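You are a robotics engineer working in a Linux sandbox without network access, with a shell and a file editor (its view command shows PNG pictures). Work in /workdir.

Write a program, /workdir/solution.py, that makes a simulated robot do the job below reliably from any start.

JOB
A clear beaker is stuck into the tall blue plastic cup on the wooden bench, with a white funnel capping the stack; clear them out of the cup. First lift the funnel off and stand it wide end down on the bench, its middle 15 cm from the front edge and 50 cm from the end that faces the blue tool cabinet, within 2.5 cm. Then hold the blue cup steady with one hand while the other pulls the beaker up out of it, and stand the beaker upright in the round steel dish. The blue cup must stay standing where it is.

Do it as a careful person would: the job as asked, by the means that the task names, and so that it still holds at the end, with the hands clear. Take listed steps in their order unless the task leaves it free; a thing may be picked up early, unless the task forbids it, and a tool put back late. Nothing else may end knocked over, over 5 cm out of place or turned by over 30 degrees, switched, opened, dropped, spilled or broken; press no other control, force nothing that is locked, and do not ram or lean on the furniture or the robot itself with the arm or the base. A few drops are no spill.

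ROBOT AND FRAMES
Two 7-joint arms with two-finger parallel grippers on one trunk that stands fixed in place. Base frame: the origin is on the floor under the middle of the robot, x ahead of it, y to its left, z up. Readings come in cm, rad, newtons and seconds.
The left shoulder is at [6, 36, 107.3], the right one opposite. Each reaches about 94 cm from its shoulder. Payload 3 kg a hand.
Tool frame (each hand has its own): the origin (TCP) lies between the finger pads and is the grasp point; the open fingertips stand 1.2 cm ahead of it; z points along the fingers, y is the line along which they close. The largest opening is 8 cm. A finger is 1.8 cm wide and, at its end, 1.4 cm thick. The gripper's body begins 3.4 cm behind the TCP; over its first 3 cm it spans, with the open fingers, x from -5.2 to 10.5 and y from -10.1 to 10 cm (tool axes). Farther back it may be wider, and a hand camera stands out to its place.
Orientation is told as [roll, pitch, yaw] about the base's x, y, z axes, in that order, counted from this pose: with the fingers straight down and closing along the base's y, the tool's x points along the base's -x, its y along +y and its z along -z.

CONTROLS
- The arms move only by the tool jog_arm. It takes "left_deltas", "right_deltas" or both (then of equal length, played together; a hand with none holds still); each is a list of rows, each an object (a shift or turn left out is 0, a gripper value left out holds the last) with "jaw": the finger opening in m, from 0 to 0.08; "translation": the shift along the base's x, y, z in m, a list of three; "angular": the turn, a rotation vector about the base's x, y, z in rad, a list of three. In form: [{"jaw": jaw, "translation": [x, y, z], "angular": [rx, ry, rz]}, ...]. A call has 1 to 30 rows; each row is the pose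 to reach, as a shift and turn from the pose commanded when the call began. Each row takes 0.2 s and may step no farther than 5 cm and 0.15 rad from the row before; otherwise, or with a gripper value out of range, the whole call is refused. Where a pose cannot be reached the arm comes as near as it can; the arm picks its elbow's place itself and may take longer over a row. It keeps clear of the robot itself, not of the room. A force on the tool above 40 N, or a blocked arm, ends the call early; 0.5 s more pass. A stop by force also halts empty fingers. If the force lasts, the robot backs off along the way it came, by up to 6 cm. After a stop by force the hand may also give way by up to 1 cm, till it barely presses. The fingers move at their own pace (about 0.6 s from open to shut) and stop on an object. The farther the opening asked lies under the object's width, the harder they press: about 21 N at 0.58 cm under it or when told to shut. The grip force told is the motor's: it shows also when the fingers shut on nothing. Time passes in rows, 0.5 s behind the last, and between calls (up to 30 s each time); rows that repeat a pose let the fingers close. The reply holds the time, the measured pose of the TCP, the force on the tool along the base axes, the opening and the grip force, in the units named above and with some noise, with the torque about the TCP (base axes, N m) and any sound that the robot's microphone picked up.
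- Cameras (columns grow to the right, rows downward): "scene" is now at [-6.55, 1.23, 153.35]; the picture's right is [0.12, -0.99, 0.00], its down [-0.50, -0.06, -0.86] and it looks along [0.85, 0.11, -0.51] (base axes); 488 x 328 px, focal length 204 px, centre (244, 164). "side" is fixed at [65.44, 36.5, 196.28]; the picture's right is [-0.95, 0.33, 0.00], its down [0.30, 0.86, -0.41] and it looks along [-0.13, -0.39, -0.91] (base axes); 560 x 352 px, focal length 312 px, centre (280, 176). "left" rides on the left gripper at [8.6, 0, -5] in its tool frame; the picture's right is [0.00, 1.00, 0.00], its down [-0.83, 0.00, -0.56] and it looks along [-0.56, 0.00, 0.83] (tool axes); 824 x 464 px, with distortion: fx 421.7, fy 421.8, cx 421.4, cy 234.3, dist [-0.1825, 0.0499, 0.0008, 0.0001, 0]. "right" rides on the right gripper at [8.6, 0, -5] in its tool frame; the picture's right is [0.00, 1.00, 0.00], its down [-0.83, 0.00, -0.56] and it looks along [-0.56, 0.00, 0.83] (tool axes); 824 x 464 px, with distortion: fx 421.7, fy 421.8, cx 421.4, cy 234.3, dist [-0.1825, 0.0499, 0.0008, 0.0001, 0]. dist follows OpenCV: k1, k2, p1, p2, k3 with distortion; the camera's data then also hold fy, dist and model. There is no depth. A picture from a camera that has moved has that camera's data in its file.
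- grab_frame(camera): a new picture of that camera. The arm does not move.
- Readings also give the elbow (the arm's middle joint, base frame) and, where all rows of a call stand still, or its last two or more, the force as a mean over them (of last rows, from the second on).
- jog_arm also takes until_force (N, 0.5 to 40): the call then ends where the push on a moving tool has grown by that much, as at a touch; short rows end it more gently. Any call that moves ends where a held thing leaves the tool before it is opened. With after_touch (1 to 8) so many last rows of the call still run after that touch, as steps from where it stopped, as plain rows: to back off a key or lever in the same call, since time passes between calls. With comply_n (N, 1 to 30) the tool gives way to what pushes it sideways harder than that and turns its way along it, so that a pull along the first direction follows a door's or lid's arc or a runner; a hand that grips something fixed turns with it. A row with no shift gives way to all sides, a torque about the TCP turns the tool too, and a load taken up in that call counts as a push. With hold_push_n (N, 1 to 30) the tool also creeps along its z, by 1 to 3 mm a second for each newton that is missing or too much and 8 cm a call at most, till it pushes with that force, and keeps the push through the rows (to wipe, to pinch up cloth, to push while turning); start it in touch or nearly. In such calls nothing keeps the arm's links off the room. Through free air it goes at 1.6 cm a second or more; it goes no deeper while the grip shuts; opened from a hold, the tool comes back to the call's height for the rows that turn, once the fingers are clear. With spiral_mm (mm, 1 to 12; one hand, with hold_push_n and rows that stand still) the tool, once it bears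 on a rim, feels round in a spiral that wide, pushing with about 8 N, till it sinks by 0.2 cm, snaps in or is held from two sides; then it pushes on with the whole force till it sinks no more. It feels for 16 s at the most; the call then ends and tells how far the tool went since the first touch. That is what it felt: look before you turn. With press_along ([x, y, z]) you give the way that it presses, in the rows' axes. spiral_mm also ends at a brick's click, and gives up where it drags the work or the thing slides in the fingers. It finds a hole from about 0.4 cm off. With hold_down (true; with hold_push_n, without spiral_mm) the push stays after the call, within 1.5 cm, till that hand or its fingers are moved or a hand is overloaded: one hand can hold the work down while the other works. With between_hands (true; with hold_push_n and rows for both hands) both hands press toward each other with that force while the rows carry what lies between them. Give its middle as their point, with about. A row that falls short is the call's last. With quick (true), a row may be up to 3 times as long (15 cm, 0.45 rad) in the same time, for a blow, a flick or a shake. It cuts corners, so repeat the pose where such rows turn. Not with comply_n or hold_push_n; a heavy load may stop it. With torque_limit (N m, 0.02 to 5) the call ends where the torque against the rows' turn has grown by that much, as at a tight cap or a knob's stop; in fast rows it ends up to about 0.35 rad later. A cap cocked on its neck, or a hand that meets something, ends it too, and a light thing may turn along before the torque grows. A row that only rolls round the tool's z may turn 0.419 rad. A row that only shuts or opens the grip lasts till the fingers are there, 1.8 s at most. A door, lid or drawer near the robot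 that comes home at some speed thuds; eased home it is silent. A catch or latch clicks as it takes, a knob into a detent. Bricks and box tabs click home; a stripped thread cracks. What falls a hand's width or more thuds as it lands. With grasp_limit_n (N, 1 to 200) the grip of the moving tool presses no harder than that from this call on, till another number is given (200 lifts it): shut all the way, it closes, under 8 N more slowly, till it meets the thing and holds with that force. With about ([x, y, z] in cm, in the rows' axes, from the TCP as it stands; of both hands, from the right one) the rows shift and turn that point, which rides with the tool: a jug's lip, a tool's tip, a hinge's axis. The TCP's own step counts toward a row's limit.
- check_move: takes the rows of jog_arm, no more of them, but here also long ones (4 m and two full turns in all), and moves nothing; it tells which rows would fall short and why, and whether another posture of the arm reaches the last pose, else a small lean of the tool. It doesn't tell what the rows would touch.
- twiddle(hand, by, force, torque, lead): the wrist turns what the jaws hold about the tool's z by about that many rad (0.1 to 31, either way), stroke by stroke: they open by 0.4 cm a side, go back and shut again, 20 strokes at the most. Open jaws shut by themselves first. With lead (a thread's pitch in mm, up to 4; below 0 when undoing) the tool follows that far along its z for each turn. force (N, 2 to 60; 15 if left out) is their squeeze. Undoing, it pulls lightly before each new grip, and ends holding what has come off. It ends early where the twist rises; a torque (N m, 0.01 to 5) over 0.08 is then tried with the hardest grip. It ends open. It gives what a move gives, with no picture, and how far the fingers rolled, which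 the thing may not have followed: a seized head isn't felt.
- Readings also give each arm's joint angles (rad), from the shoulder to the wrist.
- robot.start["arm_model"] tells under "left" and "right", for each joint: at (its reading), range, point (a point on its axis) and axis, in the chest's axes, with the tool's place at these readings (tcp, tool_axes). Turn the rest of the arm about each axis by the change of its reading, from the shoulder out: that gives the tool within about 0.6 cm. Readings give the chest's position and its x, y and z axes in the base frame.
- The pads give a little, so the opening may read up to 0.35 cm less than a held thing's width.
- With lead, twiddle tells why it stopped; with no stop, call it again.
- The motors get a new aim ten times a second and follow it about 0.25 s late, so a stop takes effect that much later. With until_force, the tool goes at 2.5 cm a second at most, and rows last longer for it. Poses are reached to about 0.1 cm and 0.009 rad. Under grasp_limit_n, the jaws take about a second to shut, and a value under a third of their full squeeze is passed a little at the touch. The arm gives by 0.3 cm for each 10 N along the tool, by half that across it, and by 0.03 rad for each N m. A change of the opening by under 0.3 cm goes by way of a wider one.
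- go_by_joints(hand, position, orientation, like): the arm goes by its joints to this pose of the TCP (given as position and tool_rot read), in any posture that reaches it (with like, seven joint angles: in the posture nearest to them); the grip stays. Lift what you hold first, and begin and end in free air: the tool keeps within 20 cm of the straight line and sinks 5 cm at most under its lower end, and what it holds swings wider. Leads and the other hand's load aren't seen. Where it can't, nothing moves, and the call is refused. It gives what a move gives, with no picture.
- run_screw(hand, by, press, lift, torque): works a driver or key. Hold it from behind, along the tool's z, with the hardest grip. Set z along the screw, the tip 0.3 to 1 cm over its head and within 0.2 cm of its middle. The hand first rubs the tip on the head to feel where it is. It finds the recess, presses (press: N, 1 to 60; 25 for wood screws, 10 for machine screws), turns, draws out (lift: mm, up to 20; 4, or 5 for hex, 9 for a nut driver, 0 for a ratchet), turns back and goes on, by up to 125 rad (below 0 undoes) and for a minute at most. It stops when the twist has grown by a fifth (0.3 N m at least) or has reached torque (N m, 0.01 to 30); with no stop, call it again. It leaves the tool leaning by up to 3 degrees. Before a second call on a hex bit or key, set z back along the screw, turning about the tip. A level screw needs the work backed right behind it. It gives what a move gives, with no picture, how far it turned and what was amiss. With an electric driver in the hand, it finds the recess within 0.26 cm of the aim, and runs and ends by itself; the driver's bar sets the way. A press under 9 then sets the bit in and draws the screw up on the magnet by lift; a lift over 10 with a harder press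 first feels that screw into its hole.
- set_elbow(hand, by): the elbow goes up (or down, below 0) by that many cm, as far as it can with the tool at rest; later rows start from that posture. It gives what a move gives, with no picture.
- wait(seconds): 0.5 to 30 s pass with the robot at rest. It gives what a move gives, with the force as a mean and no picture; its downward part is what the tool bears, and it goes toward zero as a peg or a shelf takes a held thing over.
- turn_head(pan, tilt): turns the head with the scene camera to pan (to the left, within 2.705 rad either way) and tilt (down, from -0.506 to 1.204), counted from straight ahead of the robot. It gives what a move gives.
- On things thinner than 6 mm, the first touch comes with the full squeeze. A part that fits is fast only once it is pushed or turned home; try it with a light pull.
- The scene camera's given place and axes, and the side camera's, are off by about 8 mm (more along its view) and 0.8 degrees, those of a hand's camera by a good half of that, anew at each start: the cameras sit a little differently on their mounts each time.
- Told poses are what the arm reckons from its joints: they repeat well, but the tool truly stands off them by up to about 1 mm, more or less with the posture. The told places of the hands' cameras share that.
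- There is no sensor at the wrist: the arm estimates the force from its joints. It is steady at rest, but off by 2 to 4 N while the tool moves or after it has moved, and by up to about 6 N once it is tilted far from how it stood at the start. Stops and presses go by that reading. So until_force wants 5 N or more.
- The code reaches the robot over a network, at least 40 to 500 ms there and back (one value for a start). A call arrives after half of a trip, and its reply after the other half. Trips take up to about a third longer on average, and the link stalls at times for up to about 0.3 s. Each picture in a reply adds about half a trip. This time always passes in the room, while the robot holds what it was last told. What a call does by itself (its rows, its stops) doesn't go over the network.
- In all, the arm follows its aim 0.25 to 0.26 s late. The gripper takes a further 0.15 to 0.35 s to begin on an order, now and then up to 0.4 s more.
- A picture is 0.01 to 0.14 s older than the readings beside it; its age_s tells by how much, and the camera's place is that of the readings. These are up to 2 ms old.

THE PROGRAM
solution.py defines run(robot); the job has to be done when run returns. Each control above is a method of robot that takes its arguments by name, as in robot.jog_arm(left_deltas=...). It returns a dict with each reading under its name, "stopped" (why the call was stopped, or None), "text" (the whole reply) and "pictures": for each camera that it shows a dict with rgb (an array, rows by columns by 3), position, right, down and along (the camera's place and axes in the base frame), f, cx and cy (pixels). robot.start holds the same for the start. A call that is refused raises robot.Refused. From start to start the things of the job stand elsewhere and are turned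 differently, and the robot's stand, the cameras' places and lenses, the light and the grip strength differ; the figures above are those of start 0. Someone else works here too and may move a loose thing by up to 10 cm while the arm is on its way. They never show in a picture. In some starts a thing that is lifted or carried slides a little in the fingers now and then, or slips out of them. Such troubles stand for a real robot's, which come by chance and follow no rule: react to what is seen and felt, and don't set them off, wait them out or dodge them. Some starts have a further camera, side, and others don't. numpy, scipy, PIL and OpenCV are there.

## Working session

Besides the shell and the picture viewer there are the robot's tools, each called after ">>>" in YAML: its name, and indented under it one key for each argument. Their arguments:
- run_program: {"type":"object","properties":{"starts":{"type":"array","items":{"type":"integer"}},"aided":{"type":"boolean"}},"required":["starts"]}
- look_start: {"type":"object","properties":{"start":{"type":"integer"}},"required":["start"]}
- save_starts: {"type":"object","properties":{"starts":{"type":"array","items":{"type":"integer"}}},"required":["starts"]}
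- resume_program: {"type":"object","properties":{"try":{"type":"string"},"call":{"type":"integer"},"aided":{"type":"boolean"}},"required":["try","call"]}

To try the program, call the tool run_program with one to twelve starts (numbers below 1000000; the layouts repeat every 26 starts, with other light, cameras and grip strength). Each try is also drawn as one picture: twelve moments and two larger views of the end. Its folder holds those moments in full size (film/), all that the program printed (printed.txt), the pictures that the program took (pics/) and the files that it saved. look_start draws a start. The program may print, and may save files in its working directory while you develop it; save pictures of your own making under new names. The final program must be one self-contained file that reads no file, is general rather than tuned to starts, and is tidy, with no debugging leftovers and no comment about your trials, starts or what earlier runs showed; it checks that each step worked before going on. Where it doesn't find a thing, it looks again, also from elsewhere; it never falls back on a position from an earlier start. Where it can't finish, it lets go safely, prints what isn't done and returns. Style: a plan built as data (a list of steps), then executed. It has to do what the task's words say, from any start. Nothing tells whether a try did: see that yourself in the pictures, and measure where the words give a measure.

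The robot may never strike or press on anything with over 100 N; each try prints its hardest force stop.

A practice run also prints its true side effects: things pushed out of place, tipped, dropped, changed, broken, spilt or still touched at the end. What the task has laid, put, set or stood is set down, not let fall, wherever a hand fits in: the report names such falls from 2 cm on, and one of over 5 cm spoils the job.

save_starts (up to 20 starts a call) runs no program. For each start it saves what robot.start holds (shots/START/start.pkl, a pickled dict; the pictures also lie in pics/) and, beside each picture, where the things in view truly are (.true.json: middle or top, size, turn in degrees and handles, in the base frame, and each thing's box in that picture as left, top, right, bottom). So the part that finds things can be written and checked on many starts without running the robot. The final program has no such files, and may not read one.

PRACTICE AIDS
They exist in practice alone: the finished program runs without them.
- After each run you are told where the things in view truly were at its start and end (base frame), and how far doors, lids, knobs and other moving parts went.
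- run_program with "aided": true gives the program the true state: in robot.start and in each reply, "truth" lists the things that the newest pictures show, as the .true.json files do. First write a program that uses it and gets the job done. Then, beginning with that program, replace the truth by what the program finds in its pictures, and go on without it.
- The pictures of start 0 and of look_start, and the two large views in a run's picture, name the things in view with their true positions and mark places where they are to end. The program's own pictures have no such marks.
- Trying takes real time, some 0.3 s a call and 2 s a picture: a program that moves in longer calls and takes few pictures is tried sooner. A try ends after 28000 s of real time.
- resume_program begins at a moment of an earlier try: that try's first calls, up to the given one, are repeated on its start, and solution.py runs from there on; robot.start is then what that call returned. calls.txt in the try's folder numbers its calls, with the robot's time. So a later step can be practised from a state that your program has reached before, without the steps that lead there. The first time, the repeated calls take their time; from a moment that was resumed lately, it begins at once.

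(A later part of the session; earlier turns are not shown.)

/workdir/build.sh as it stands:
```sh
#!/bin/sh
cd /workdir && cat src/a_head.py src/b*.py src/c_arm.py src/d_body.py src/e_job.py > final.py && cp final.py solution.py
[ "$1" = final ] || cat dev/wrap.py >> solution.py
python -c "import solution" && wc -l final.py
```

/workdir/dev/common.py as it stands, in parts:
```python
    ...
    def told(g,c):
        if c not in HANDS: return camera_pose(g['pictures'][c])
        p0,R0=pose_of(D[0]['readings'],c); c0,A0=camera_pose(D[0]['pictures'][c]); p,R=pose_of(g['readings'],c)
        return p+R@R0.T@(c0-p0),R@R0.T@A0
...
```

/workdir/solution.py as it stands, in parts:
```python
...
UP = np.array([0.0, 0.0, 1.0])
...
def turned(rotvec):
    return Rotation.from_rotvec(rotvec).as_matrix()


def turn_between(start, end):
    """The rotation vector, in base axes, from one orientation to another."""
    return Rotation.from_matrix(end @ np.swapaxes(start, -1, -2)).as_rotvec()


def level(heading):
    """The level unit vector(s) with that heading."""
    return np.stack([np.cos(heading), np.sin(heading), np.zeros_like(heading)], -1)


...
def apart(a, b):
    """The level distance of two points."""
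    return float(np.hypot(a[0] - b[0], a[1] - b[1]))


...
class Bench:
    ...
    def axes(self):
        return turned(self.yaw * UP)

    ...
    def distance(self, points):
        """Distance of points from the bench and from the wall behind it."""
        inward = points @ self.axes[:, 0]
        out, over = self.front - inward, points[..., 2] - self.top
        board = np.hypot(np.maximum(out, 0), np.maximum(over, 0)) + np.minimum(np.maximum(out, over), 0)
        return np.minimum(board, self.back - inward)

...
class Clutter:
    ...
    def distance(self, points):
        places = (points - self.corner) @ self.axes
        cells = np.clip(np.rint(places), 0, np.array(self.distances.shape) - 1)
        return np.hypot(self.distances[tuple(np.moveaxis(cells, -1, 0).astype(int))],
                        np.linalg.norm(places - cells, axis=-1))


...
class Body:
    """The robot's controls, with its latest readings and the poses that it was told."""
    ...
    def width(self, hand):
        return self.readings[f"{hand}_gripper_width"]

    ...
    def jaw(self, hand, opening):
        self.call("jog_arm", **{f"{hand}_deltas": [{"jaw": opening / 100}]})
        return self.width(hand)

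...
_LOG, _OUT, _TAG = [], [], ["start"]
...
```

```bash
cd /workdir && cat src/e_job.py
```

```text
# ---------------------------------------------------------------- gripping and carrying

OPEN, SHUT = 8.0, 0.0
HEADROOM = 2.5  # kept round a carried thing


@dataclass
class Grasp:
    """One way to take a thing, or an array of them."""
    height: object  # of the TCP over the thing's foot
    short: object   # how far the TCP stays short of its axis
    stages: list    # the halts on the way out: (back along the fingers, up)
    cost: object


def by_the_spout(dip):
    return Grasp(np.full_like(dip, 10.3), np.zeros_like(dip), [(10.0, 0.0)], (dip - 1.1) ** 2)


def under_the_rim(dip):
    """As deep as the palm allows."""
    short = 0.75 * np.cos(dip)
    depth = np.minimum((3.0 - (3.55 - short) * np.cos(dip)) / np.sin(dip), 2.5)
    return Grasp(9.5 - depth, short, [(9.0, 0.0)], (dip - 1.25) ** 2)


def round_the_side(dip, height, spare, stand_off):
    """With the palm just clear of the wall, and as low and level as can be."""
    short = 3.95 - 3.4 * np.cos(dip) + 2.0 * np.sin(dip) + spare
    return Grasp(height, short, [(7.0, 0.0), (stand_off, 6.0)], 0.1 * height + 3 * dip + 2 * spare - 0.06 * stand_off)


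@dataclass(frozen=True)
class Grip:
    """How a kind of thing is taken."""
    style: object  # gives the Grasp for settings within the ranges
    ranges: dict
    widths: tuple  # the least and the most that the opening reads on it
    near: tuple    # the things that palm and fingers have to come near

    def grasp(self, settings):
        return self.style(**{name: settings[name] for name in self.ranges})

    def stance(self, settings):
        """The tool's pose in the frame of the thing."""
        grasp, heading = self.grasp(settings), settings["heading"]
        place = np.multiply.outer(grasp.height, UP) - np.expand_dims(grasp.short, -1) * level(heading)
        return place, aimed(heading, settings["dip"], settings["camera"] > 0)

    def way_out(self, settings, place, axes):
        return [(place - np.expand_dims(back, -1) * axes[..., 2] + up * UP, axes)
                for back, up in self.grasp(settings).stages]


GRIPS = {
    FUNNEL: Grip(by_the_spout, {"dip": np.radians([20, 90])}, (0.8, 2.6), (FUNNEL,)),
    BEAKER: Grip(under_the_rim, {"dip": np.radians([30, 90])}, (6.3, 7.7), (BEAKER, CUP, DISH)),
    CUP: Grip(round_the_side, {"dip": np.radians([0, 18]), "height": (6.5, 12.5), "spare": (0, 0.6),
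                               "stand_off": (9, 16)}, (6.3, 7.8), (CUP, BEAKER))}


@dataclass
class Hold:
    """A thing in a hand: its foot and axis in the tool frame, and the opening when it was gripped."""
    hand: str
    foot: np.ndarray
    axis: np.ndarray
    width: float


def tool_pose(stance, foot, frame):
    """The tool's pose for a stance on a thing with that foot and frame."""
    place, axes = stance
    return foot + (frame @ place[..., None])[..., 0], frame @ axes


def skyline(thing, goal, room):
    """The low way of a thing's foot over all that stands between: (share of the way, foot)."""
    shares = np.linspace(0, 1, 30)
    feet = thing.foot + shares[:, None] * (goal - thing.foot)
    feet[:, 2] = room.bench.top + HEADROOM
    feet[0, 2] = max(feet[0, 2], thing.foot[2])
    sole = np.concatenate([part * thing.shape.radius * circle(UP, 16) for part in (0.3, 0.65, 1.0)])
    for _ in range(80):
        feet[room.distance(feet[:, None] + sole).min(1) < HEADROOM, 2] += 0.5
    corners = [0]
    while corners[-1] < len(feet) - 1:
        ahead = np.arange(len(feet) - 1, corners[-1], -1)
        slopes = (feet[ahead, 2] - feet[corners[-1], 2]) / (ahead - corners[-1])
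        corners.append(ahead[np.argmax(slopes)])
    return list(zip(shares[corners], feet[corners]))


def carry_poses(stance, thing, way, goal, turn):
    """Tool poses: lifted, along the way while turning by so much, set down, and backed off."""
    poses = [tool_pose(stance, way[0][1], thing.frame)]
    poses += [tool_pose(stance, foot, turned(np.multiply.outer(share * turn, UP)))
              for share, foot in way[1:] + [(1.0, goal)]]
    place, axes = poses[-1]
    return poses + [(place - 9.0 * axes[..., 2], axes)]


# ---------------------------------------------------------------- the job

# Where the left hand looks over the bench from (the right one mirrors it): place, heading, dip,
# and the head's pan and tilt.
LOOKOUTS = [((34, 42, 138), -0.25, 1.36, 0.05, 0.6),
            ((40, 30, 142), -0.75, 1.40, 0.3, 0.65),
            ((30, 54, 136), -0.45, 1.25, -0.3, 0.65)]


def lookout_pose(hand, lookout, facing=None):
    place, heading, dip, _, _ = lookout
    place = np.multiply(place, [1, SIDE[hand], 1])
    return place, aimed(heading * SIDE[hand] if facing is None else bearing(place, facing), dip)


def cheapest(moves, what):
    moves = [move for move in moves if move]
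    if not moves:
        raise Setback(f"no way was found to {what}")
    return min(moves, key=lambda move: move.cost)


class Job:
    """What is known of the bench and the things, and the actions that the plan is made of."""

    def __init__(self, robot):
        self.body = Body(robot)
        self.eyes = Eyes(self.body)
        self.rng = np.random.default_rng(0)
        self.bench = self.clutter = self.funnel_place = self.homes = None
        self.things, self.holds = {}, {}
        self.exits = {hand: [] for hand in HANDS}  # shifts in the tool frame that lead back to free air

    # ---- what is known

    def goal(self, shape):
        """Where a thing's foot is to end; the funnel's place yields a little to a cup beside it."""
        if shape is BEAKER:
            return np.append(self.things[DISH].foot[:2], self.bench.top + DISH_FLOOR)
        away = (self.funnel_place - self.things[CUP].foot) * [1, 1, 0]
        return self.funnel_place + unit(away) * np.clip(12.5 - np.linalg.norm(away), 0, 0.7)

    def astray(self, shape):
        thing = self.things.get(shape)
        return (thing is None or np.hypot(*thing.tilt) > 0.13
                or np.linalg.norm(thing.foot - self.goal(shape)) > (2.0 if shape is BEAKER else 1.0))

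    def holding(self, shape):
        return shape in self.holds

    def beaker_in_cup(self):
        return apart(self.things[BEAKER].foot, self.things[CUP].foot) < 2.0

    def free_hands(self):
        return [hand for hand in HANDS if all(hold.hand != hand for hold in self.holds.values())]

    def room(self, hand, near=(), without=(), other_joints=None):
        def posts(shapes):
            return [post for shape in shapes if shape not in without for post in self.things[shape].posts()]

        other = OTHER[hand]
        joints = self.body.joints(other) if other_joints is None else other_joints
        return Room(self.bench, self.clutter, posts(set(self.things) - set(near)), posts(near),
                    self.body.arms[other].bulk(joints))

    # ---- looking

    def survey(self):
        """Find everything with both hands out of the way; where that fails, look from elsewhere."""
        for lookout in LOOKOUTS:
            self.retire_both(lookout)
            self.body.call("turn_head", pan=lookout[3], tilt=lookout[4])
            try:
                return self.take_stock(self.eyes.look())
            except Setback as setback:
                failure = setback
        raise failure

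    def take_stock(self, views):
        if self.funnel_place is None:
            self.homes = {hand: self.body.joints(hand) for hand in HANDS}
            self.bench = self.eyes.size_up(views)
            views = self.eyes.set_right(views)
            self.funnel_place = funnel_place(self.bench, views)
        self.things = find_all(views, self.bench)
        if self.beaker_in_cup():
            foot = np.append(self.things[CUP].foot[:2], self.things[BEAKER].foot[2])
            self.things[BEAKER] = Thing(BEAKER, foot)
        known = [post for thing in self.things.values() for post in thing.posts()]
        self.clutter = Clutter(views, self.bench, known)

    def confirm(self, *shapes):
        self.survey()
        for shape in filter(self.astray, shapes):
            raise Setback(f"the {shape.name} does not stand where it should")

    def look_closely(self, shape, hand):
        """Make sure from near by that a thing is still there, and measure it anew."""
        before = self.things[shape]
        perched = before.foot[2] > self.bench.top + 2
        now = before.fitted(self.eyes.look(CAMERAS if perched else [hand]), PERCHED if perched else STANDING)
        if not now.seen or (not perched and apart(now.foot, before.foot) > 1.5):
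            self.things = find_all(self.eyes.look(), self.bench)
            raise Setback(f"the {shape.name} is no longer seen where it was")
        self.things[shape] = now
        if shape is CUP:
            beaker = self.things[BEAKER]
            self.things[BEAKER] = replace(beaker, foot=np.append(now.foot[:2], beaker.foot[2]))

    def dish_has_moved(self):
        views = self.eyes.look(loads=[self.things[shape] for shape in self.holds])
        before = self.things[DISH]
        now = before.fitted(views)
        if not now.seen:
            now = find(DISH, views, self.bench)
        if apart(now.foot, before.foot) > 0.7:
            self.things[DISH] = now
        return self.things[DISH] is now

    # ---- moving

    def travel(self, hand, posture):
        route = joint_route(self.body.arms[hand], self.body.joints(hand), posture, self.room(hand), self.rng)
        if route is None:
            raise Setback(f"no free way was found for the {hand} arm")
        for stop in route:
            self.body.swing(hand, stop)

    def retire(self, hand, lookout=LOOKOUTS[0], facing=None):
        """Take an empty hand up to a lookout."""
        place, axes = lookout_pose(hand, lookout, facing)
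        if self.clutter is None or np.linalg.norm(self.body.told[hand][0] - place) < 1.0:
            self.move(hand, place, axes, pace=4.0)
        else:
            track, _ = self.body.arms[hand].follow(self.homes[hand][None], [(place[None], axes[None])])
            self.travel(hand, track[0, -1])

    def retire_both(self, lookout=LOOKOUTS[0]):
        """Where one arm is in the other's way, that one goes first."""
        with suppress(Setback):
            self.retire("left", lookout)
        self.retire("right", lookout)
        self.retire("left", lookout)

    def jog(self, hand, place, axes=None, **options):
        """Move straight and keep track of what the hand holds. Tell why it stopped early."""
        stopped = self.body.jog(hand, place, axes, **options)
        tcp, tool = self.body.told[hand]
        for shape, hold in list(self.holds.items()):
            if hold.hand == hand:
                axis = tool @ hold.axis
                tilt = unit(np.cross(UP, axis)) * np.arccos(np.clip(axis[2], -1, 1))
                self.things[shape] = Thing(shape, tcp + tool @ hold.foot, tuple(tilt[:2]))
                if self.body.width(hand) < GRIPS[shape].widths[0]:
                    del self.holds[shape]
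                    raise Setback(f"the {shape.name} has left the fingers")
        return stopped

    def move(self, hand, place, axes=None, **options):
        stopped = self.jog(hand, place, axes, **options)
        if stopped or np.linalg.norm(self.body.pose(hand)[0] - place) > 0.6:
            raise Setback(f"the {hand} hand did not arrive: {stopped or 'it fell short'}")

    def back_out(self, hand):
        """Open the hand and take it back the way it came."""
        self.holds = {shape: hold for shape, hold in self.holds.items() if hold.hand != hand}
        if self.exits[hand]:
            self.body.jaw(hand, OPEN)
        while self.exits[hand]:
            place, axes = self.body.told[hand]
            self.jog(hand, place + axes @ self.exits[hand].pop(), pace=1.5)

    # ---- gripping

    def plan_grip(self, hand, shape, other_joints=None):
        """The best Move onto a thing; one that is to be carried must also get to its goal."""
        grip, thing, arm = GRIPS[shape], self.things[shape], self.body.arms[hand]
        ahead = bearing(arm.shoulder, thing.foot)
        ranges = {**grip.ranges, "heading": (ahead - 1.6, ahead + 1.6), "camera": (-1, 1)}
        room = self.room(hand, grip.near, other_joints=other_joints)
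        if shape is not CUP:
            ranges["turn"] = (-1.6, 1.6)
            goal = self.goal(shape)
            way = skyline(thing, goal, self.room(hand, without=[shape]))
            later = self.room(hand, grip.near, [shape], self.homes[OTHER[hand]])

        def layout(settings):
            stance = grip.stance(settings)
            key = tool_pose(stance, thing.foot, thing.frame)
            ways = [(grip.way_out(settings, *key), room)]
            if shape is not CUP:
                poses = carry_poses(stance, thing, way, goal, settings["turn"])
                ways += [(poses[:1], room), (poses, later)]
            crossing = np.maximum(SIDE[hand] * (settings["heading"] - ahead) - 0.6, 0)
            return key, ways, grip.grasp(settings).cost + crossing ** 2

        return search(arm, self.body.joints(hand), ranges, layout, self.rng)

    def grip(self, shape, move):
        """Go round a thing with the open hand, looking at it from each halt, and shut the hand."""
        grip, hand = GRIPS[shape], move.hand

        def poses():
            thing = self.things[shape]
            key = tool_pose(grip.stance(move.settings), thing.foot, thing.frame)
            return [key] + grip.way_out(move.settings, *key)

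        self.travel(hand, move.entry)
        for stage in reversed(range(len(poses()) - 1)):
            if shape is not BEAKER:
                self.look_closely(shape, hand)
            (place, axes), (halt, _) = poses()[stage:stage + 2]
            self.exits[hand].append((halt - place) @ axes)
            self.feel_in(hand, halt, place, axes)
        width = self.body.jaw(hand, SHUT)
        if not grip.widths[0] < width < grip.widths[1]:
            raise Setback(f"the fingers did not shut on the {shape.name}")
        (tcp, tool), thing = self.body.told[hand], self.things[shape]
        self.holds[shape] = Hold(hand, (thing.foot - tcp) @ tool, thing.frame[:, 2] @ tool, width)

    def feel_in(self, hand, halt, place, axes):
        """Go from a halt to a place; where a finger touches, try again a little to either side."""
        for aside in np.multiply.outer([0.0, 0.2, -0.2], axes[:, 1]):
            self.move(hand, halt + aside, axes, pace=1.5)
            if not self.jog(hand, place + aside, axes, pace=1.2, until_force=9):
                return
        raise Setback(f"the {hand} hand met something on its way in")

    def take(self, shape):
        moves = [self.plan_grip(hand, shape) for hand in self.free_hands()]
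        self.grip(shape, cheapest(moves, f"take the {shape.name}"))

    def hold_cup(self):
        """Hold the cup so that the other hand has room to pull the beaker out."""
        moves = []
        for hand in HANDS:
            pull = self.plan_grip(OTHER[hand], BEAKER)
            hold = pull and self.plan_grip(hand, CUP, pull.joints)
            moves.append(hold and replace(hold, cost=hold.cost + pull.cost))
        self.grip(CUP, cheapest(moves, "hold the cup and take the beaker"))

    def leave(self, shape):
        """Let go of a standing thing; if the way is free, that hand goes to watch the dish."""
        hand = self.holds[shape].hand
        self.back_out(hand)
        with suppress(Setback):
            self.retire(hand, facing=self.things[DISH].foot)

    # ---- carrying

    def lift(self, shape):
        """Lift a held thing straight up, clear of what it rested in or on."""
        hand, thing = self.holds[shape].hand, self.things[shape]
        (_, clear), *_ = skyline(thing, thing.foot, self.room(hand, without=[shape]))
        stopped = self.jog(hand, self.body.told[hand][0] + clear - thing.foot, pace=0.8)
        cup = self.holds.get(CUP)
        if stopped or (cup and abs(self.body.width(cup.hand) - cup.width) > 0.25):
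            self.set_down(shape, thing.foot)
            raise Setback(f"the {shape.name} did not come free")

    def plan_carry(self, shape, goal):
        """The tool poses that bring a held thing over a goal, or None."""
        hand, thing = self.holds[shape].hand, self.things[shape]
        arm, (tcp, tool) = self.body.arms[hand], self.body.told[hand]
        turns = np.linspace(-2.4, 2.4, 49)
        stance = (np.tile((tcp - thing.foot) @ thing.frame, (len(turns), 1)),
                  np.tile(thing.frame.T @ tool, (len(turns), 1, 1)))
        poses = carry_poses(stance, thing, skyline(thing, goal, self.room(hand, without=[shape])), goal, turns)
        track, miss = arm.follow(np.tile(self.body.joints(hand), (len(turns), 1)), poses)
        gap = self.room(hand, GRIPS[shape].near, [shape]).clearance(arm, track).min(1)
        sound = (miss < 0.2) & (gap > 0)
        best = np.argmin(strain(arm, track, gap) + 5 * miss + 0.2 * np.abs(turns) + 100 * ~sound)
        return [(place[best], axes[best]) for place, axes in poses[:-2]] if sound[best] else None

    def carry(self, shape, goals):
        """Bring a held thing over the first of the goals that the arm gets to, and tell which."""
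        for goal in goals:
            poses = self.plan_carry(shape, goal)
            if poses:
                for pose in poses:
                    self.move(self.holds[shape].hand, *pose, pace=2.5)
                return goal
        raise Setback(f"no way was found to carry the {shape.name}")

    def set_down(self, shape, goal):
        """Lower a held thing till it is felt to rest, and let go."""
        hand = self.holds[shape].hand
        rest = self.body.told[hand][0] + (goal - self.things[shape].foot) * UP
        if self.things[shape].foot[2] > goal[2] + HEADROOM + 0.5:
            self.move(hand, rest + HEADROOM * UP, pace=1.5, until_force=12)
        over = np.inf
        for _ in range(4):
            if not self.jog(hand, rest - 1.5 * UP, pace=0.6, until_force=6):
                break
            before, over = over, self.things[shape].foot[2] - goal[2]
            if over < 0.4 or before - over < 0.2:
                return self.back_out(hand)
        raise Setback(f"the {shape.name} was not felt to come to rest")

    def stand(self, shape):
        for _ in range(4):
            goal = self.carry(shape, [self.goal(shape)])
            if shape is not BEAKER or not self.dish_has_moved():
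                return self.set_down(shape, goal)
        raise Setback("the dish was not found at rest")

    def let_go_safely(self):
        """Stand what is carried on a free part of the bench, and take both hands back."""
        for shape in [shape for shape in self.holds if shape is not CUP]:
            hand, thing = self.holds[shape].hand, self.things[shape]
            places = self.bench.grid(4.0, 10.0).reshape(-1, 3)
            places = places[self.room(hand, without=[shape]).distance(places + UP) > shape.radius + 6]
            nearest = sorted(places, key=lambda place: apart(place, thing.foot))
            self.set_down(shape, self.carry(shape, nearest[:60:3]))
        for hand in HANDS:
            self.back_out(hand)

    def give_up(self):
        """Let go of everything, if need be by lowering it where it is."""
        with suppress(Setback):
            self.let_go_safely()
        for shape, hold in list(self.holds.items())[::-1]:
            with suppress(Setback):
                drop = (self.things[shape].foot[2] - self.bench.top + 1.0) * (shape is not CUP)
                self.jog(hold.hand, self.body.told[hold.hand][0] - drop * UP, pace=0.6, until_force=6)
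                self.back_out(hold.hand)
        with suppress(Setback):
            self.retire_both()


# ---------------------------------------------------------------- the plan

@dataclass(frozen=True)
class Step:
    """An action of the job on some things. With a condition, it is taken only where that holds."""
    name: str
    action: object
    things: tuple = ()
    when: object = None


PLAN = [
    Step("find the things", Job.survey),
    Step("grip the funnel", Job.take, (FUNNEL,), when=Job.astray),
    Step("lift the funnel off", Job.lift, (FUNNEL,), when=Job.holding),
    Step("stand the funnel on its place", Job.stand, (FUNNEL,), when=Job.holding),
    Step("confirm the funnel's place", Job.confirm, (FUNNEL,)),
    Step("hold the cup steady", Job.hold_cup, when=Job.beaker_in_cup),
    Step("grip the beaker", Job.take, (BEAKER,), when=Job.astray),
    Step("pull the beaker out", Job.lift, (BEAKER,), when=Job.holding),
    Step("let go of the cup", Job.leave, (CUP,), when=Job.holding),
    Step("stand the beaker in the dish", Job.stand, (BEAKER,), when=Job.holding),
    Step("confirm the whole job", Job.confirm, (FUNNEL, BEAKER))]
RESTART = Step("let go safely", Job.let_go_safely)
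TRIES_PER_STEP = 4


def execute(plan, job):
    """Go through the plan; after a setback, let go and begin again from what is then seen."""
    setbacks = Counter()
    while max(setbacks.values(), default=0) < TRIES_PER_STEP:
        try:
            for step in [RESTART] * bool(setbacks) + plan:
                if step.when is None or step.when(job, *step.things):
                    step.action(job, *step.things)
            return True
        except Setback as setback:
            print(f"Could not {step.name}: {setback}.")
            setbacks[step] += 1
    return False


def run(robot):
    job = Job(robot)
    if execute(PLAN, job):
        print("Done: the funnel stands on its place and the beaker in the dish.")
        return
    job.give_up()
    left = [f"standing the {shape.name} in its place" for shape in (FUNNEL, BEAKER) if job.astray(shape)]
    print(f"Not done: {' and '.join(left) or 'the last check'}.")
```

```bash
cd /workdir && cat dev/scan.py | head -40; ls runs | tail -14; ls runs/$(ls runs | tail -1)
cat > dev/fault.py <<'EOF'


# ---- development fault injection
import os as _os
_FR = np.random.default_rng(int.from_bytes(_os.urandom(4), "little"))
_DONE = set()
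def _shift(job, shapes):
    for _ in range(200):
        v = level(np.array(_FR.uniform(0, 6.28))) * _FR.uniform(3, 10)
        p = job.things[shapes[0]].foot + v
        others = [t for s, t in job.things.items() if s not in shapes]
        inward = p @ job.bench.axes[:, 0]
        if all(apart(p, t.foot) > 13 for t in others) and apart(p, job.funnel_place) > 13 and job.bench.front + 8 < inward and job.clutter.distance(p + 2 * UP) > 8: break
    for s in shapes: job.things[s] = replace(job.things[s], foot=job.things[s].foot + v)
    _OUT.append(f"    FAULT shift {[s.name for s in shapes]} {v}")
def _after(name, fn):
    global PLAN
    def wrap(step):
        def act(job, *things):
            step.action(job, *things)
            if (name, fn) not in _DONE: _DONE.add((name, fn)); fn(job)
        return replace(step, action=act)
    PLAN = [wrap(s) if s.name == name else s for s in PLAN]
def _drop_during(tag, share):
    """opens the jaw in the first long move of a step"""
    jog = Body.jog
    def j(body, hand, place, axes=None, **o):
        start, a0 = body.told[hand]
        if _TAG[0] == tag and tag not in _DONE and np.linalg.norm(place - start) > 3 and body.width(hand) < 7.75:
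            _DONE.add(tag); f = _FR.uniform(*share)
            ax = a0 if axes is None else turned(f * turn_between(a0, axes)) @ a0
            jog(body, hand, start + f * (place - start), ax, **o)
            _OUT.append(f"    FAULT drop at {body.told[hand][0]}")
            body.jaw(hand, 8.0); body.jaw(hand, 0.0)
        return jog(body, hand, place, axes, **o)
    Body.jog = j
EOF
cat > mkfault.sh <<'EOF'
#!/bin/sh
cd /workdir && ./build.sh && cat dev/fault.py >> solution.py && echo "$1" >> solution.py && python -c "import solution"
EOF
chmod +x mkfault.sh
./mkfault.sh '_after("find the things", lambda job: _shift(job, [CUP, FUNNEL, BEAKER]))
_after("confirm the funnel'"'"'s place", lambda job: _shift(job, [CUP, BEAKER]))
_after("grip the beaker", lambda job: _shift(job, [DISH]))'; tail -4 solution.py
```

```text
import sys,glob,pickle,re,numpy as np
for d in sorted(sum([glob.glob(f'/workdir/runs/{a}*') for a in sys.argv[1:]],[])):
    try: L=pickle.load(open(d+'/log.pkl','rb')); out=open(d+'/out.txt').read()
    except Exception: print(d,'no log'); continue
    ev=[]
    for i,(t,c,a,r) in enumerate(L):
        if 'refused' in r: ev.append(f'#{i} refused {c}')
        if r.get('stopped') and not(a.get('until_force')==6): ev.append(f"#{i} {t}: {r['stopped'].split(':')[1][:36]}")
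        for line in r.get('text','').split('\n'):
            if re.search('sound|heard|thud|click|short|crack',line) and i: ev.append(f'#{i} {line[:60]}')
    touch=[i for i,(t,c,a,r) in enumerate(L) if a.get('until_force')==6]
    mv=re.findall(r'move (\w)\w+ (\w)\w+ cost ([\d.]+)',out); w=re.findall(r'(\w)\w+:\w+:([\d.]+)',out)
    fin=[l for l in out.split('\n') if l.startswith('    cpu')][-1]
    print(d[-8:].strip('t_ar'),' '.join(f'{a}{b}{c}' for a,b,c in mv),'w',*dict.fromkeys(b for a,b in w),'touch',len(touch),'fin',*re.findall(r'/(\d+/[\d.]+)',fin)[2:],'|','; '.join(ev))
010_start112
010_start113
011_start114
011_start115
011_start116
011_start117
011_start118
011_start119
011_start120
011_start121
011_start122
011_start123
011_start124
011_start125
calls.txt
film
film.png
log.pkl
out.txt
pics
printed.txt
solution.py
1463 final.py
    Body.jog = j
_after("find the things", lambda job: _shift(job, [CUP, FUNNEL, BEAKER]))
_after("confirm the funnel's place", lambda job: _shift(job, [CUP, BEAKER]))
_after("grip the beaker", lambda job: _shift(job, [DISH]))
```

>>> run_program:
  starts: [0,1,2,3,4,5,6,7]

```text
start 0: the program ran to its end; ended at 204 s after 110 calls; force stops 0; side effects: none; picture: runs/012_start0/film.png
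truly, at the start (base frame, cm): funnel middle [73.4, -8.9, 115.2], turned -110.0 degrees; side bench top top [81.5, 0.0, 90.0], turned -90.0 degrees; water cup middle [73.7, -7.9, 97.5], turned -110.0 degrees; lab beaker middle [73.8, -7.8, 107.3], turned -110.0 degrees; steel dish middle [59.9, 27.4, 93.0], turned -77.0 degrees
truly, at the end (base frame, cm): funnel middle [63.8, -25.9, 96.2], turned -110.0 degrees; side bench top top [81.5, 0.0, 90.0], turned -90.0 degrees; water cup middle [73.7, -7.9, 97.5], turned -110.0 degrees; lab beaker middle [60.0, 27.5, 95.1], turned -104.0 degrees; steel dish middle [59.9, 27.4, 93.0], turned -77.0 degrees
truly, parts that move: spray bottle trigger turns from 0 (shut) to 20 (open) degrees: -0 at the start, -0 to -0 on the way, -0 at the end; right side bench drawer slides from 0 (shut) to 415 (open) mm: 0 at the start, 0 to 0 on the way, 0 at the end; torch switch slides from 0 (shut) to 10 (open) mm: 0 at the start, 0 to 0 on the way, 0 at the end; left side bench drawer slides from 0 (shut) to 415 (open) mm: 0 at the start, 0 to 0 on the way, 0 at the end
Could not grip the funnel: the funnel is no longer seen where it was.
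Could not hold the cup steady: the cup is no longer seen where it was.
Done: the funnel stands on its place and the beaker in the dish.

start 1: the program ran to its end; ended at 183 s after 108 calls; force stops 0; side effects: none; picture: runs/012_start1/film.png
truly, at the start (base frame, cm): funnel middle [56.3, 10.9, 115.2], turned 19.0 degrees; side bench top top [81.5, 0.0, 90.0], turned -90.0 degrees; water cup middle [55.3, 10.6, 97.5], turned 19.0 degrees; lab beaker middle [55.1, 10.5, 107.3], turned 19.0 degrees; steel dish middle [66.1, 26.3, 93.0], turned -70.0 degrees
truly, at the end (base frame, cm): funnel middle [65.1, -24.8, 96.2], turned 18.0 degrees; side bench top top [81.5, 0.0, 90.0], turned -90.0 degrees; water cup middle [55.2, 10.6, 97.5], turned 20.0 degrees; lab beaker middle [65.9, 26.4, 95.1], turned 19.0 degrees; steel dish middle [66.1, 26.3, 93.0], turned -70.0 degrees
truly, parts that move: right side bench drawer slides from 0 (shut) to 415 (open) mm: 0 at the start, 0 to 0 on the way, 0 at the end; torch switch slides from 0 (shut) to 10 (open) mm: 0 at the start, 0 to 0 on the way, 0 at the end; spray bottle trigger turns from 0 (shut) to 20 (open) degrees: -0 at the start, -0 to -0 on the way, -0 at the end; left side bench drawer slides from 0 (shut) to 415 (open) mm: 0 at the start, 0 to 0 on the way, 0 at the end
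Could not grip the funnel: the funnel is no longer seen where it was.
Could not hold the cup steady: the cup is no longer seen where it was.
Done: the funnel stands on its place and the beaker in the dish.

start 2: the program ran to its end; ended at 199 s after 101 calls; force stops 0; side effects: none; picture: runs/012_start2/film.png
truly, at the start (base frame, cm): funnel middle [87.9, 5.4, 115.2], turned -137.0 degrees; side bench top top [81.5, -5.0, 90.0], turned -90.0 degrees; water cup middle [88.6, 6.1, 97.5], turned -137.0 degrees; lab beaker middle [88.7, 6.2, 107.3], turned -137.0 degrees; steel dish middle [73.8, 38.9, 93.0], turned -28.0 degrees
truly, at the end (base frame, cm): funnel middle [63.3, -31.0, 96.2], turned -137.0 degrees; side bench top top [81.5, -5.0, 90.0], turned -90.0 degrees; water cup middle [88.1, 6.1, 97.5], turned -143.0 degrees; lab beaker middle [74.2, 39.0, 95.1], turned -166.0 degrees; steel dish middle [73.8, 38.9, 93.0], turned -28.0 degrees
truly, parts that move: spray bottle trigger turns from 0 (shut) to 20 (open) degrees: -0 at the start, -0 to -0 on the way, -0 at the end; right side bench drawer slides from 0 (shut) to 415 (open) mm: 0 at the start, 0 to 0 on the way, 0 at the end; torch switch slides from 0 (shut) to 10 (open) mm: 0 at the start, 0 to 0 on the way, 0 at the end; left side bench drawer slides from 0 (shut) to 415 (open) mm: 0 at the start, 0 to 0 on the way, 0 at the end
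Could not grip the funnel: the funnel is no longer seen where it was.
Could not hold the cup steady: no way was found to hold the cup and take the beaker.
Done: the funnel stands on its place and the beaker in the dish.

start 3: the program ran to its end; ended at 202 s after 115 calls; force stops 0; side effects: none; picture: runs/012_start3/film.png
truly, at the start (base frame, cm): funnel middle [85.6, 10.8, 115.2], turned 24.0 degrees; side bench top top [86.5, -5.0, 90.0], turned -90.0 degrees; water cup middle [84.7, 10.4, 97.5], turned 24.0 degrees; lab beaker middle [84.5, 10.3, 107.3], turned 24.0 degrees; steel dish middle [59.7, 24.2, 93.0], turned -171.0 degrees
truly, at the end (base frame, cm): funnel middle [70.2, -30.4, 96.2], turned -17.0 degrees; side bench top top [86.5, -5.0, 90.0], turned -90.0 degrees; water cup middle [84.7, 10.3, 97.5], turned 24.0 degrees; lab beaker middle [59.6, 24.2, 95.1], turned 24.0 degrees; steel dish middle [59.7, 24.2, 93.0], turned -171.0 degrees
truly, parts that move: spray bottle trigger turns from 0 (shut) to 20 (open) degrees: -0 at the start, -0 to -0 on the way, -0 at the end; right side bench drawer slides from 0 (shut) to 415 (open) mm: 0 at the start, 0 to 0 on the way, 0 at the end; torch switch slides from 0 (shut) to 10 (open) mm: 0 at the start, 0 to 0 on the way, 0 at the end; left side bench drawer slides from 0 (shut) to 415 (open) mm: 0 at the start, 0 to 0 on the way, 0 at the end
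Could not grip the funnel: the funnel is no longer seen where it was.
Could not hold the cup steady: the cup is no longer seen where it was.
Done: the funnel stands on its place and the beaker in the dish.

start 4: the program ran to its end; ended at 316 s after 145 calls; force stops 1, the hardest at 56 N; side effects: beaker tipped; picture: runs/012_start4/film.png
truly, at the start (base frame, cm): funnel middle [65.9, -15.1, 115.2], turned -125.0 degrees; side bench top top [81.5, -5.0, 90.0], turned -90.0 degrees; water cup middle [66.5, -14.2, 97.5], turned -125.0 degrees; lab beaker middle [66.6, -14.1, 107.3], turned -125.0 degrees; steel dish middle [73.9, 39.0, 93.0], turned -7.0 degrees
truly, at the end (base frame, cm): funnel middle [63.3, -30.7, 96.2], turned -125.0 degrees; side bench top top [81.5, -5.0, 90.0], turned -90.0 degrees; water cup middle [67.8, -14.5, 97.5], turned -129.0 degrees; lab beaker middle [56.8, 41.6, 93.3], turned 94.0 degrees; steel dish middle [73.9, 39.0, 93.0], turned -7.0 degrees
truly, parts that move: spray bottle trigger turns from 0 (shut) to 20 (open) degrees: -0 at the start, -0 to -0 on the way, -0 at the end; right side bench drawer slides from 0 (shut) to 415 (open) mm: 0 at the start, 0 to 0 on the way, 0 at the end; torch switch slides from 0 (shut) to 10 (open) mm: 0 at the start, 0 to 0 on the way, 0 at the end; left side bench drawer slides from 0 (shut) to 415 (open) mm: 0 at the start, 0 to 0 on the way, 0 at the end
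Could not grip the funnel: the funnel is no longer seen where it was.
Could not hold the cup steady: the right arm was stopped on its way: stopped (right hand): the force on the tool passed its limit at 56 N (the readings are from after the stop); the commanded pose is now the measured one.
Could not pull the beaker out: the left hand did not arrive: stopped in row 4 (left hand): the force on the tool changed by as much as was asked; the commanded pose now lies on the row's line, as far along as the tool got.
Could not let go safely: the beaker has left the fingers.
Could not grip the beaker: no way was found to take the beaker.
Could not grip the beaker: no way was found to take the beaker.
Could not grip the beaker: no way was found to take the beaker.
Could not grip the beaker: no way was found to take the beaker.
Not done: standing the beaker in its place.

start 5: the program ran to its end; ended at 211 s after 110 calls; force stops 0; side effects: none; picture: runs/012_start5/film.png
truly, at the start (base frame, cm): funnel middle [80.5, 0.8, 115.2], turned -93.0 degrees; side bench top top [81.5, 0.0, 90.0], turned -90.0 degrees; water cup middle [80.6, 1.8, 97.5], turned -93.0 degrees; lab beaker middle [80.6, 2.0, 107.3], turned -93.0 degrees; steel dish middle [63.5, 0.1, 93.0], turned -40.0 degrees
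truly, at the end (base frame, cm): funnel middle [64.0, -26.3, 96.2], turned -93.0 degrees; side bench top top [81.5, 0.0, 90.0], turned -90.0 degrees; water cup middle [80.6, 1.8, 97.5], turned -93.0 degrees; lab beaker middle [63.5, 0.1, 95.1], turned -93.0 degrees; steel dish middle [63.5, 0.1, 93.0], turned -41.0 degrees
truly, parts that move: spray bottle trigger turns from 0 (shut) to 20 (open) degrees: -0 at the start, -0 to -0 on the way, -0 at the end; right side bench drawer slides from 0 (shut) to 415 (open) mm: 0 at the start, 0 to 0 on the way, 0 at the end; torch switch slides from 0 (shut) to 10 (open) mm: 0 at the start, 0 to 0 on the way, 0 at the end; left side bench drawer slides from 0 (shut) to 415 (open) mm: 0 at the start, 0 to 0 on the way, 0 at the end
Could not grip the funnel: the funnel is no longer seen where it was.
Could not hold the cup steady: the cup is no longer seen where it was.
Done: the funnel stands on its place and the beaker in the dish.

start 6: the program ran to its end; ended at 236 s after 117 calls; force stops 0; side effects: none; picture: runs/012_start6/film.png
truly, at the start (base frame, cm): funnel middle [83.1, -19.5, 115.2], turned -66.0 degrees; side bench top top [81.5, 0.0, 90.0], turned -90.0 degrees; water cup middle [82.7, -18.6, 97.5], turned -66.0 degrees; lab beaker middle [82.6, -18.4, 107.3], turned -66.0 degrees; steel dish middle [75.5, 3.5, 93.0], turned 137.0 degrees
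truly, at the end (base frame, cm): funnel middle [64.8, -26.2, 96.2], turned -66.0 degrees; side bench top top [81.5, 0.0, 90.0], turned -90.0 degrees; water cup middle [82.7, -18.6, 97.5], turned -66.0 degrees; lab beaker middle [75.5, 3.6, 95.1], turned -66.0 degrees; steel dish middle [75.5, 3.5, 93.0], turned 137.0 degrees
truly, parts that move: spray bottle trigger turns from 0 (shut) to 20 (open) degrees: -0 at the start, -0 to -0 on the way, -0 at the end; torch switch slides from 0 (shut) to 10 (open) mm: 0 at the start, 0 to 0 on the way, 0 at the end; right side bench drawer slides from 0 (shut) to 415 (open) mm: 0 at the start, 0 to 0 on the way, 0 at the end; left side bench drawer slides from 0 (shut) to 415 (open) mm: 0 at the start, 0 to 0 on the way, 0 at the end
Could not grip the funnel: the funnel is no longer seen where it was.
Could not hold the cup steady: the dish was not found.
Done: the funnel stands on its place and the beaker in the dish.

start 7: the program ran to its end; ended at 220 s after 107 calls; force stops 0; side effects: none; picture: runs/012_start7/film.png
truly, at the start (base frame, cm): funnel middle [52.4, 24.4, 115.2], turned -170.0 degrees; side bench top top [81.5, 0.0, 90.0], turned -90.0 degrees; water cup middle [53.4, 24.6, 97.5], turned -170.0 degrees; lab beaker middle [53.6, 24.6, 107.3], turned -170.0 degrees; steel dish middle [58.8, 55.8, 93.0], turned 47.0 degrees
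truly, at the end (base frame, cm): funnel middle [63.5, -25.5, 96.2], turned -170.0 degrees; side bench top top [81.5, 0.0, 90.0], turned -90.0 degrees; water cup middle [53.8, 24.4, 97.5], turned -165.0 degrees; lab beaker middle [58.9, 55.8, 95.1], turned -171.0 degrees; steel dish middle [58.8, 55.8, 93.0], turned 47.0 degrees
truly, parts that move: right side bench drawer slides from 0 (shut) to 415 (open) mm: 0 at the start, 0 to 0 on the way, 0 at the end; torch switch slides from 0 (shut) to 10 (open) mm: 0 at the start, 0 to 0 on the way, 0 at the end; spray bottle trigger turns from 0 (shut) to 20 (open) degrees: -0 at the start, -0 to -0 on the way, -0 at the end; left side bench drawer slides from 0 (shut) to 415 (open) mm: 0 at the start, 0 to 0 on the way, 0 at the end
Could not grip the funnel: the funnel is no longer seen where it was.
Could not hold the cup steady: the cup is no longer seen where it was.
Done: the funnel stands on its place and the beaker in the dish.
```

```bash
cd /workdir && cut -c1-210 runs/012_start4/out.txt | grep -v "^    \[" | head -60; python dev/scan.py 012 | cut -c1-330
```

```text
#0 find the things t=0.0
    cpu 3.6 cup[ 66.5  -14.2   90.04]/0/0.85 dish[73.82 38.91 90.23]/0/1.00 funnel[ 66.63 -14.06 109.08]/2/0.82 beaker[ 66.5  -14.2  102.54]/0/0.00 
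    FAULT shift ['cup', 'funnel', 'beaker'] [6.76 2.11 0.  ]
#7 grip the funnel t=8.9
    move funnel right cost 0.51 {'dip': 60.6, 'heading': 34.6, 'camera': -0.3, 'turn': -20.4}
    SETBACK the funnel is no longer seen where it was
    cpu 5.5 cup[ 66.37 -14.03  90.18]/0/0.87 dish[73.97 38.91 90.09]/0/1.00 funnel[ 66.61 -14.03 109.06]/2/0.75 beaker[ 66.37 -14.03 102.68]/0/0.00 
#16 let go safely t=26.2
    cpu 0.0 cup[ 66.37 -14.03  90.18]/0/0.87 dish[73.97 38.91 90.09]/0/1.00 funnel[ 66.61 -14.03 109.06]/2/0.75 beaker[ 66.37 -14.03 102.68]/0/0.00 
#16 find the things t=26.2
    cpu 2.0 cup[ 66.5  -14.22  90.01]/0/0.85 dish[73.89 38.9  90.13]/0/1.00 funnel[ 66.62 -14.1  109.03]/2/0.81 beaker[ 66.5  -14.22 102.51]/0/0.00 
#22 grip the funnel t=35.7
    move funnel right cost 0.48 {'dip': 62.0, 'heading': 67.3, 'camera': -0.1, 'turn': -0.9}
    cpu 3.9 cup[ 66.5  -14.22  90.01]/0/0.85 dish[73.89 38.9  90.13]/0/1.00 funnel[ 66.58 -14.16 109.04]/2/0.87 beaker[ 66.5  -14.22 102.51]/0/0.00 funnel:right:1.62
#30 lift the funnel off t=58.3
    cpu 0.0 cup[ 66.5  -14.22  90.01]/0/0.85 dish[73.89 38.9  90.13]/0/1.00 funnel[ 66.58 -14.16 114.54]/2/0.00 beaker[ 66.5  -14.22 102.51]/0/0.00 funnel:right:1.62
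#31 stand the funnel on its place t=61.5
    stop#36 stopped in row 9 (right hand): the force on the tool changed by as much as was asked; the commanded pose now l
    cpu 0.1 cup[ 66.5  -14.22  90.01]/0/0.85 dish[73.89 38.9  90.13]/0/1.00 funnel[ 63.86 -30.01  90.05]/0/0.00 beaker[ 66.5  -14.22 102.51]/0/0.00 
#38 confirm the funnel's place t=78.5
    cpu 2.6 cup[ 66.5  -14.24  90.  ]/0/0.98 dish[73.9  38.9  90.15]/0/1.00 funnel[ 63.95 -29.84  90.16]/0/0.88 beaker[ 66.5  -14.24 102.63]/0/0.00 
    FAULT shift ['cup', 'beaker'] [ 9.65 -0.66  0.  ]
#44 hold the cup steady t=84.2
    move cup right cost 2.59 {'dip': 2.9, 'height': 6.9, 'spare': 0.0, 'stand_off': 15.1, 'heading': -6.9, 'camera': 0.8}
    stop#46 stopped (right hand): the force on the tool passed its limit at 56 N (the readings are from after the stop); t
    SETBACK the right arm was stopped on its way: stopped (right hand): the force on the tool passed its limit at 56 N (the readings are from after the stop); the commanded pose is now the measured one
    cpu 5.0 cup[ 76.15 -14.9   90.  ]/0/0.98 dish[73.9  38.9  90.15]/0/1.00 funnel[ 63.95 -29.84  90.16]/0/0.88 beaker[ 76.15 -14.9  102.63]/0/0.00 
#46 let go safely t=99.3
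    cpu 0.0 cup[ 76.15 -14.9   90.  ]/0/0.98 dish[73.9  38.9  90.15]/0/1.00 funnel[ 63.95 -29.84  90.16]/0/0.88 beaker[ 76.15 -14.9  102.63]/0/0.00 
#46 find the things t=99.3
    cpu 2.8 cup[ 66.7  -14.16  89.98]/0/0.97 dish[73.94 38.89 90.08]/0/1.00 funnel[ 63.97 -29.85  90.13]/0/0.91 beaker[ 66.7  -14.16 102.12]/0/0.00 
#53 confirm the funnel's place t=107.5
    cpu 2.8 cup[ 66.7  -14.17  89.98]/0/0.97 dish[73.94 38.89 90.07]/0/1.00 funnel[ 63.97 -29.85  90.13]/0/0.90 beaker[ 66.7  -14.17 102.11]/0/0.00 
#58 hold the cup steady t=115.4
    move cup right cost 1.86 {'dip': 0.0, 'height': 7.6, 'spare': 0.1, 'stand_off': 15.4, 'heading': -1.2, 'camera': 0.6}
    cpu 5.5 cup[ 66.62 -14.15  90.07]/0/0.92 dish[73.94 38.89 90.07]/0/1.00 funnel[ 63.97 -29.85  90.13]/0/0.90 beaker[ 66.62 -14.15 102.11]/0/0.00 cup:right:7.15
#69 grip the beaker t=150.1
    move beaker left cost 0.75 {'dip': 70.0, 'heading': -23.9, 'camera': -1.0, 'turn': 69.3}
    cpu 2.2 cup[ 66.62 -14.15  90.07]/0/0.92 dish[73.94 38.89 90.07]/0/1.00 funnel[ 63.97 -29.85  90.13]/0/0.90 beaker[ 66.62 -14.15 102.11]/0/0.00 cup:right:7.15 beaker:left:7.23
    FAULT shift ['dish'] [ 0.86 -5.16  0.  ]
#73 pull the beaker out t=165.6
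    stop#75 stopped in row 4 (left hand): the force on the tool changed by as much as was asked; the commanded pose now li
    SETBACK the left hand did not arrive: stopped in row 4 (left hand): the force on the tool changed by as much as was asked; the commanded pose now lies on the row's line, as far along as the tool got
    cpu 0.1 cup[ 66.62 -14.15  90.07]/0/0.92 dish[74.81 33.73 90.07]/0/1.00 funnel[ 63.97 -29.85  90.13]/0/0.90 beaker[ 66.59 -14.09 106.37]/0/0.00 cup:right:7.15 beaker:left:7.23
#75 let go safely t=171.7
    stop#79 stopped in row 8 (left hand): the held thing left the tool; the commanded pose is now the measured one
    SETBACK the beaker has left the fingers
    cpu 0.2 cup[ 66.62 -14.15  90.07]/0/0.92 dish[74.81 33.73 90.07]/0/1.00 funnel[ 63.97 -29.85  90.13]/0/0.90 beaker[59.95 -3.31 97.87]/0/0.00 cup:right:7.15
#79 let go safely t=181.1
    cpu 0.0 cup[ 66.62 -14.15  90.07]/0/0.92 dish[74.81 33.73 90.07]/0/1.00 funnel[ 63.97 -29.85  90.13]/0/0.90 beaker[59.95 -3.31 97.87]/0/0.00 
#84 find the things t=193.4
    cpu 6.0 cup[ 67.78 -14.46  90.1 ]/0/1.00 dish[73.82 38.9  90.16]/0/1.00 funnel[ 63.93 -29.8   90.23]/0/0.90 beaker[ 94.69 -39.93  90.26]/0/0.46 
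#99 confirm the funnel's place t=216.4
    cpu 2.9 cup[ 67.89 -14.49  90.07]/0/1.00 dish[73.92 38.97 90.14]/0/1.00 funnel[ 64.01 -29.85  90.17]/0/0.90 beaker[ 95.07 -39.51  90.26]/0/0.35 
#106 grip the beaker t=228.4
    SETBACK no way was found to take the beaker
    cpu 5.4 cup[ 67.89 -14.49  90.07]/0/1.00 dish[73.92 38.97 90.14]/0/1.00 funnel[ 64.01 -29.85  90.17]/0/0.90 beaker[ 95.07 -39.51  90.26]/0/0.35 
#106 let go safely t=228.4
    cpu 0.0 cup[ 67.89 -14.49  90.07]/0/1.00 dish[73.92 38.97 90.14]/0/1.00 funnel[ 64.01 -29.85  90.17]/0/0.90 beaker[ 95.07 -39.51  90.26]/0/0.35 
#106 find the things t=228.4
2_start0 fr0.50 fr0.52 cr1.76 cl1.69 br0.68 w 1.65 7.2 6.81 touch 2 fin 0/0.89 1/0.64 | 
2_start1 fl0.52 fr0.51 cr1.68 cr1.60 bl0.38 w 1.61 7.07 7.01 touch 2 fin 0/0.84 1/0.64 | 
2_start2 fl0.63 fl0.88 cr3.26 bl1.30 w 1.6 7.07 7.03 touch 2 fin 0/0.89 1/0.55 | 
2_start3 fl0.87 fl0.85 cl3.56 cr2.21 bl0.86 w 1.61 7.15 7.0 touch 2 fin 0/0.79 1/0.64 | 
2_start4 fr0.51 fr0.48 cr2.59 cr1.86 bl0.75 w 1.62 7.15 7.23 touch 1 fin 0/0.87 0/0.42 | #46 hold the cup steady:  the force on the tool passed its li; #75 pull the beaker out:  the force on the tool changed by as; #79 let go safely:  the held thing left the tool; the c; #80 heard: thud
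2_start5 fr0.54 fl0.60 cl2.31 cl2.95 br0.98 w 1.66 7.51 6.83 touch 2 fin 0/0.81 1/0.70 | 
2_start6 fr0.73 fr0.60 cl2.78 cl4.54 br0.92 w 1.61 7.28 6.86 touch 2 fin 0/0.88 0/0.59 | 
2_start7 fl0.55 fl0.57 cr1.57 cr1.88 bl0.42 w 1.65 7.0 7.05 touch 2 fin 0/0.88 1/0.58 | 
```

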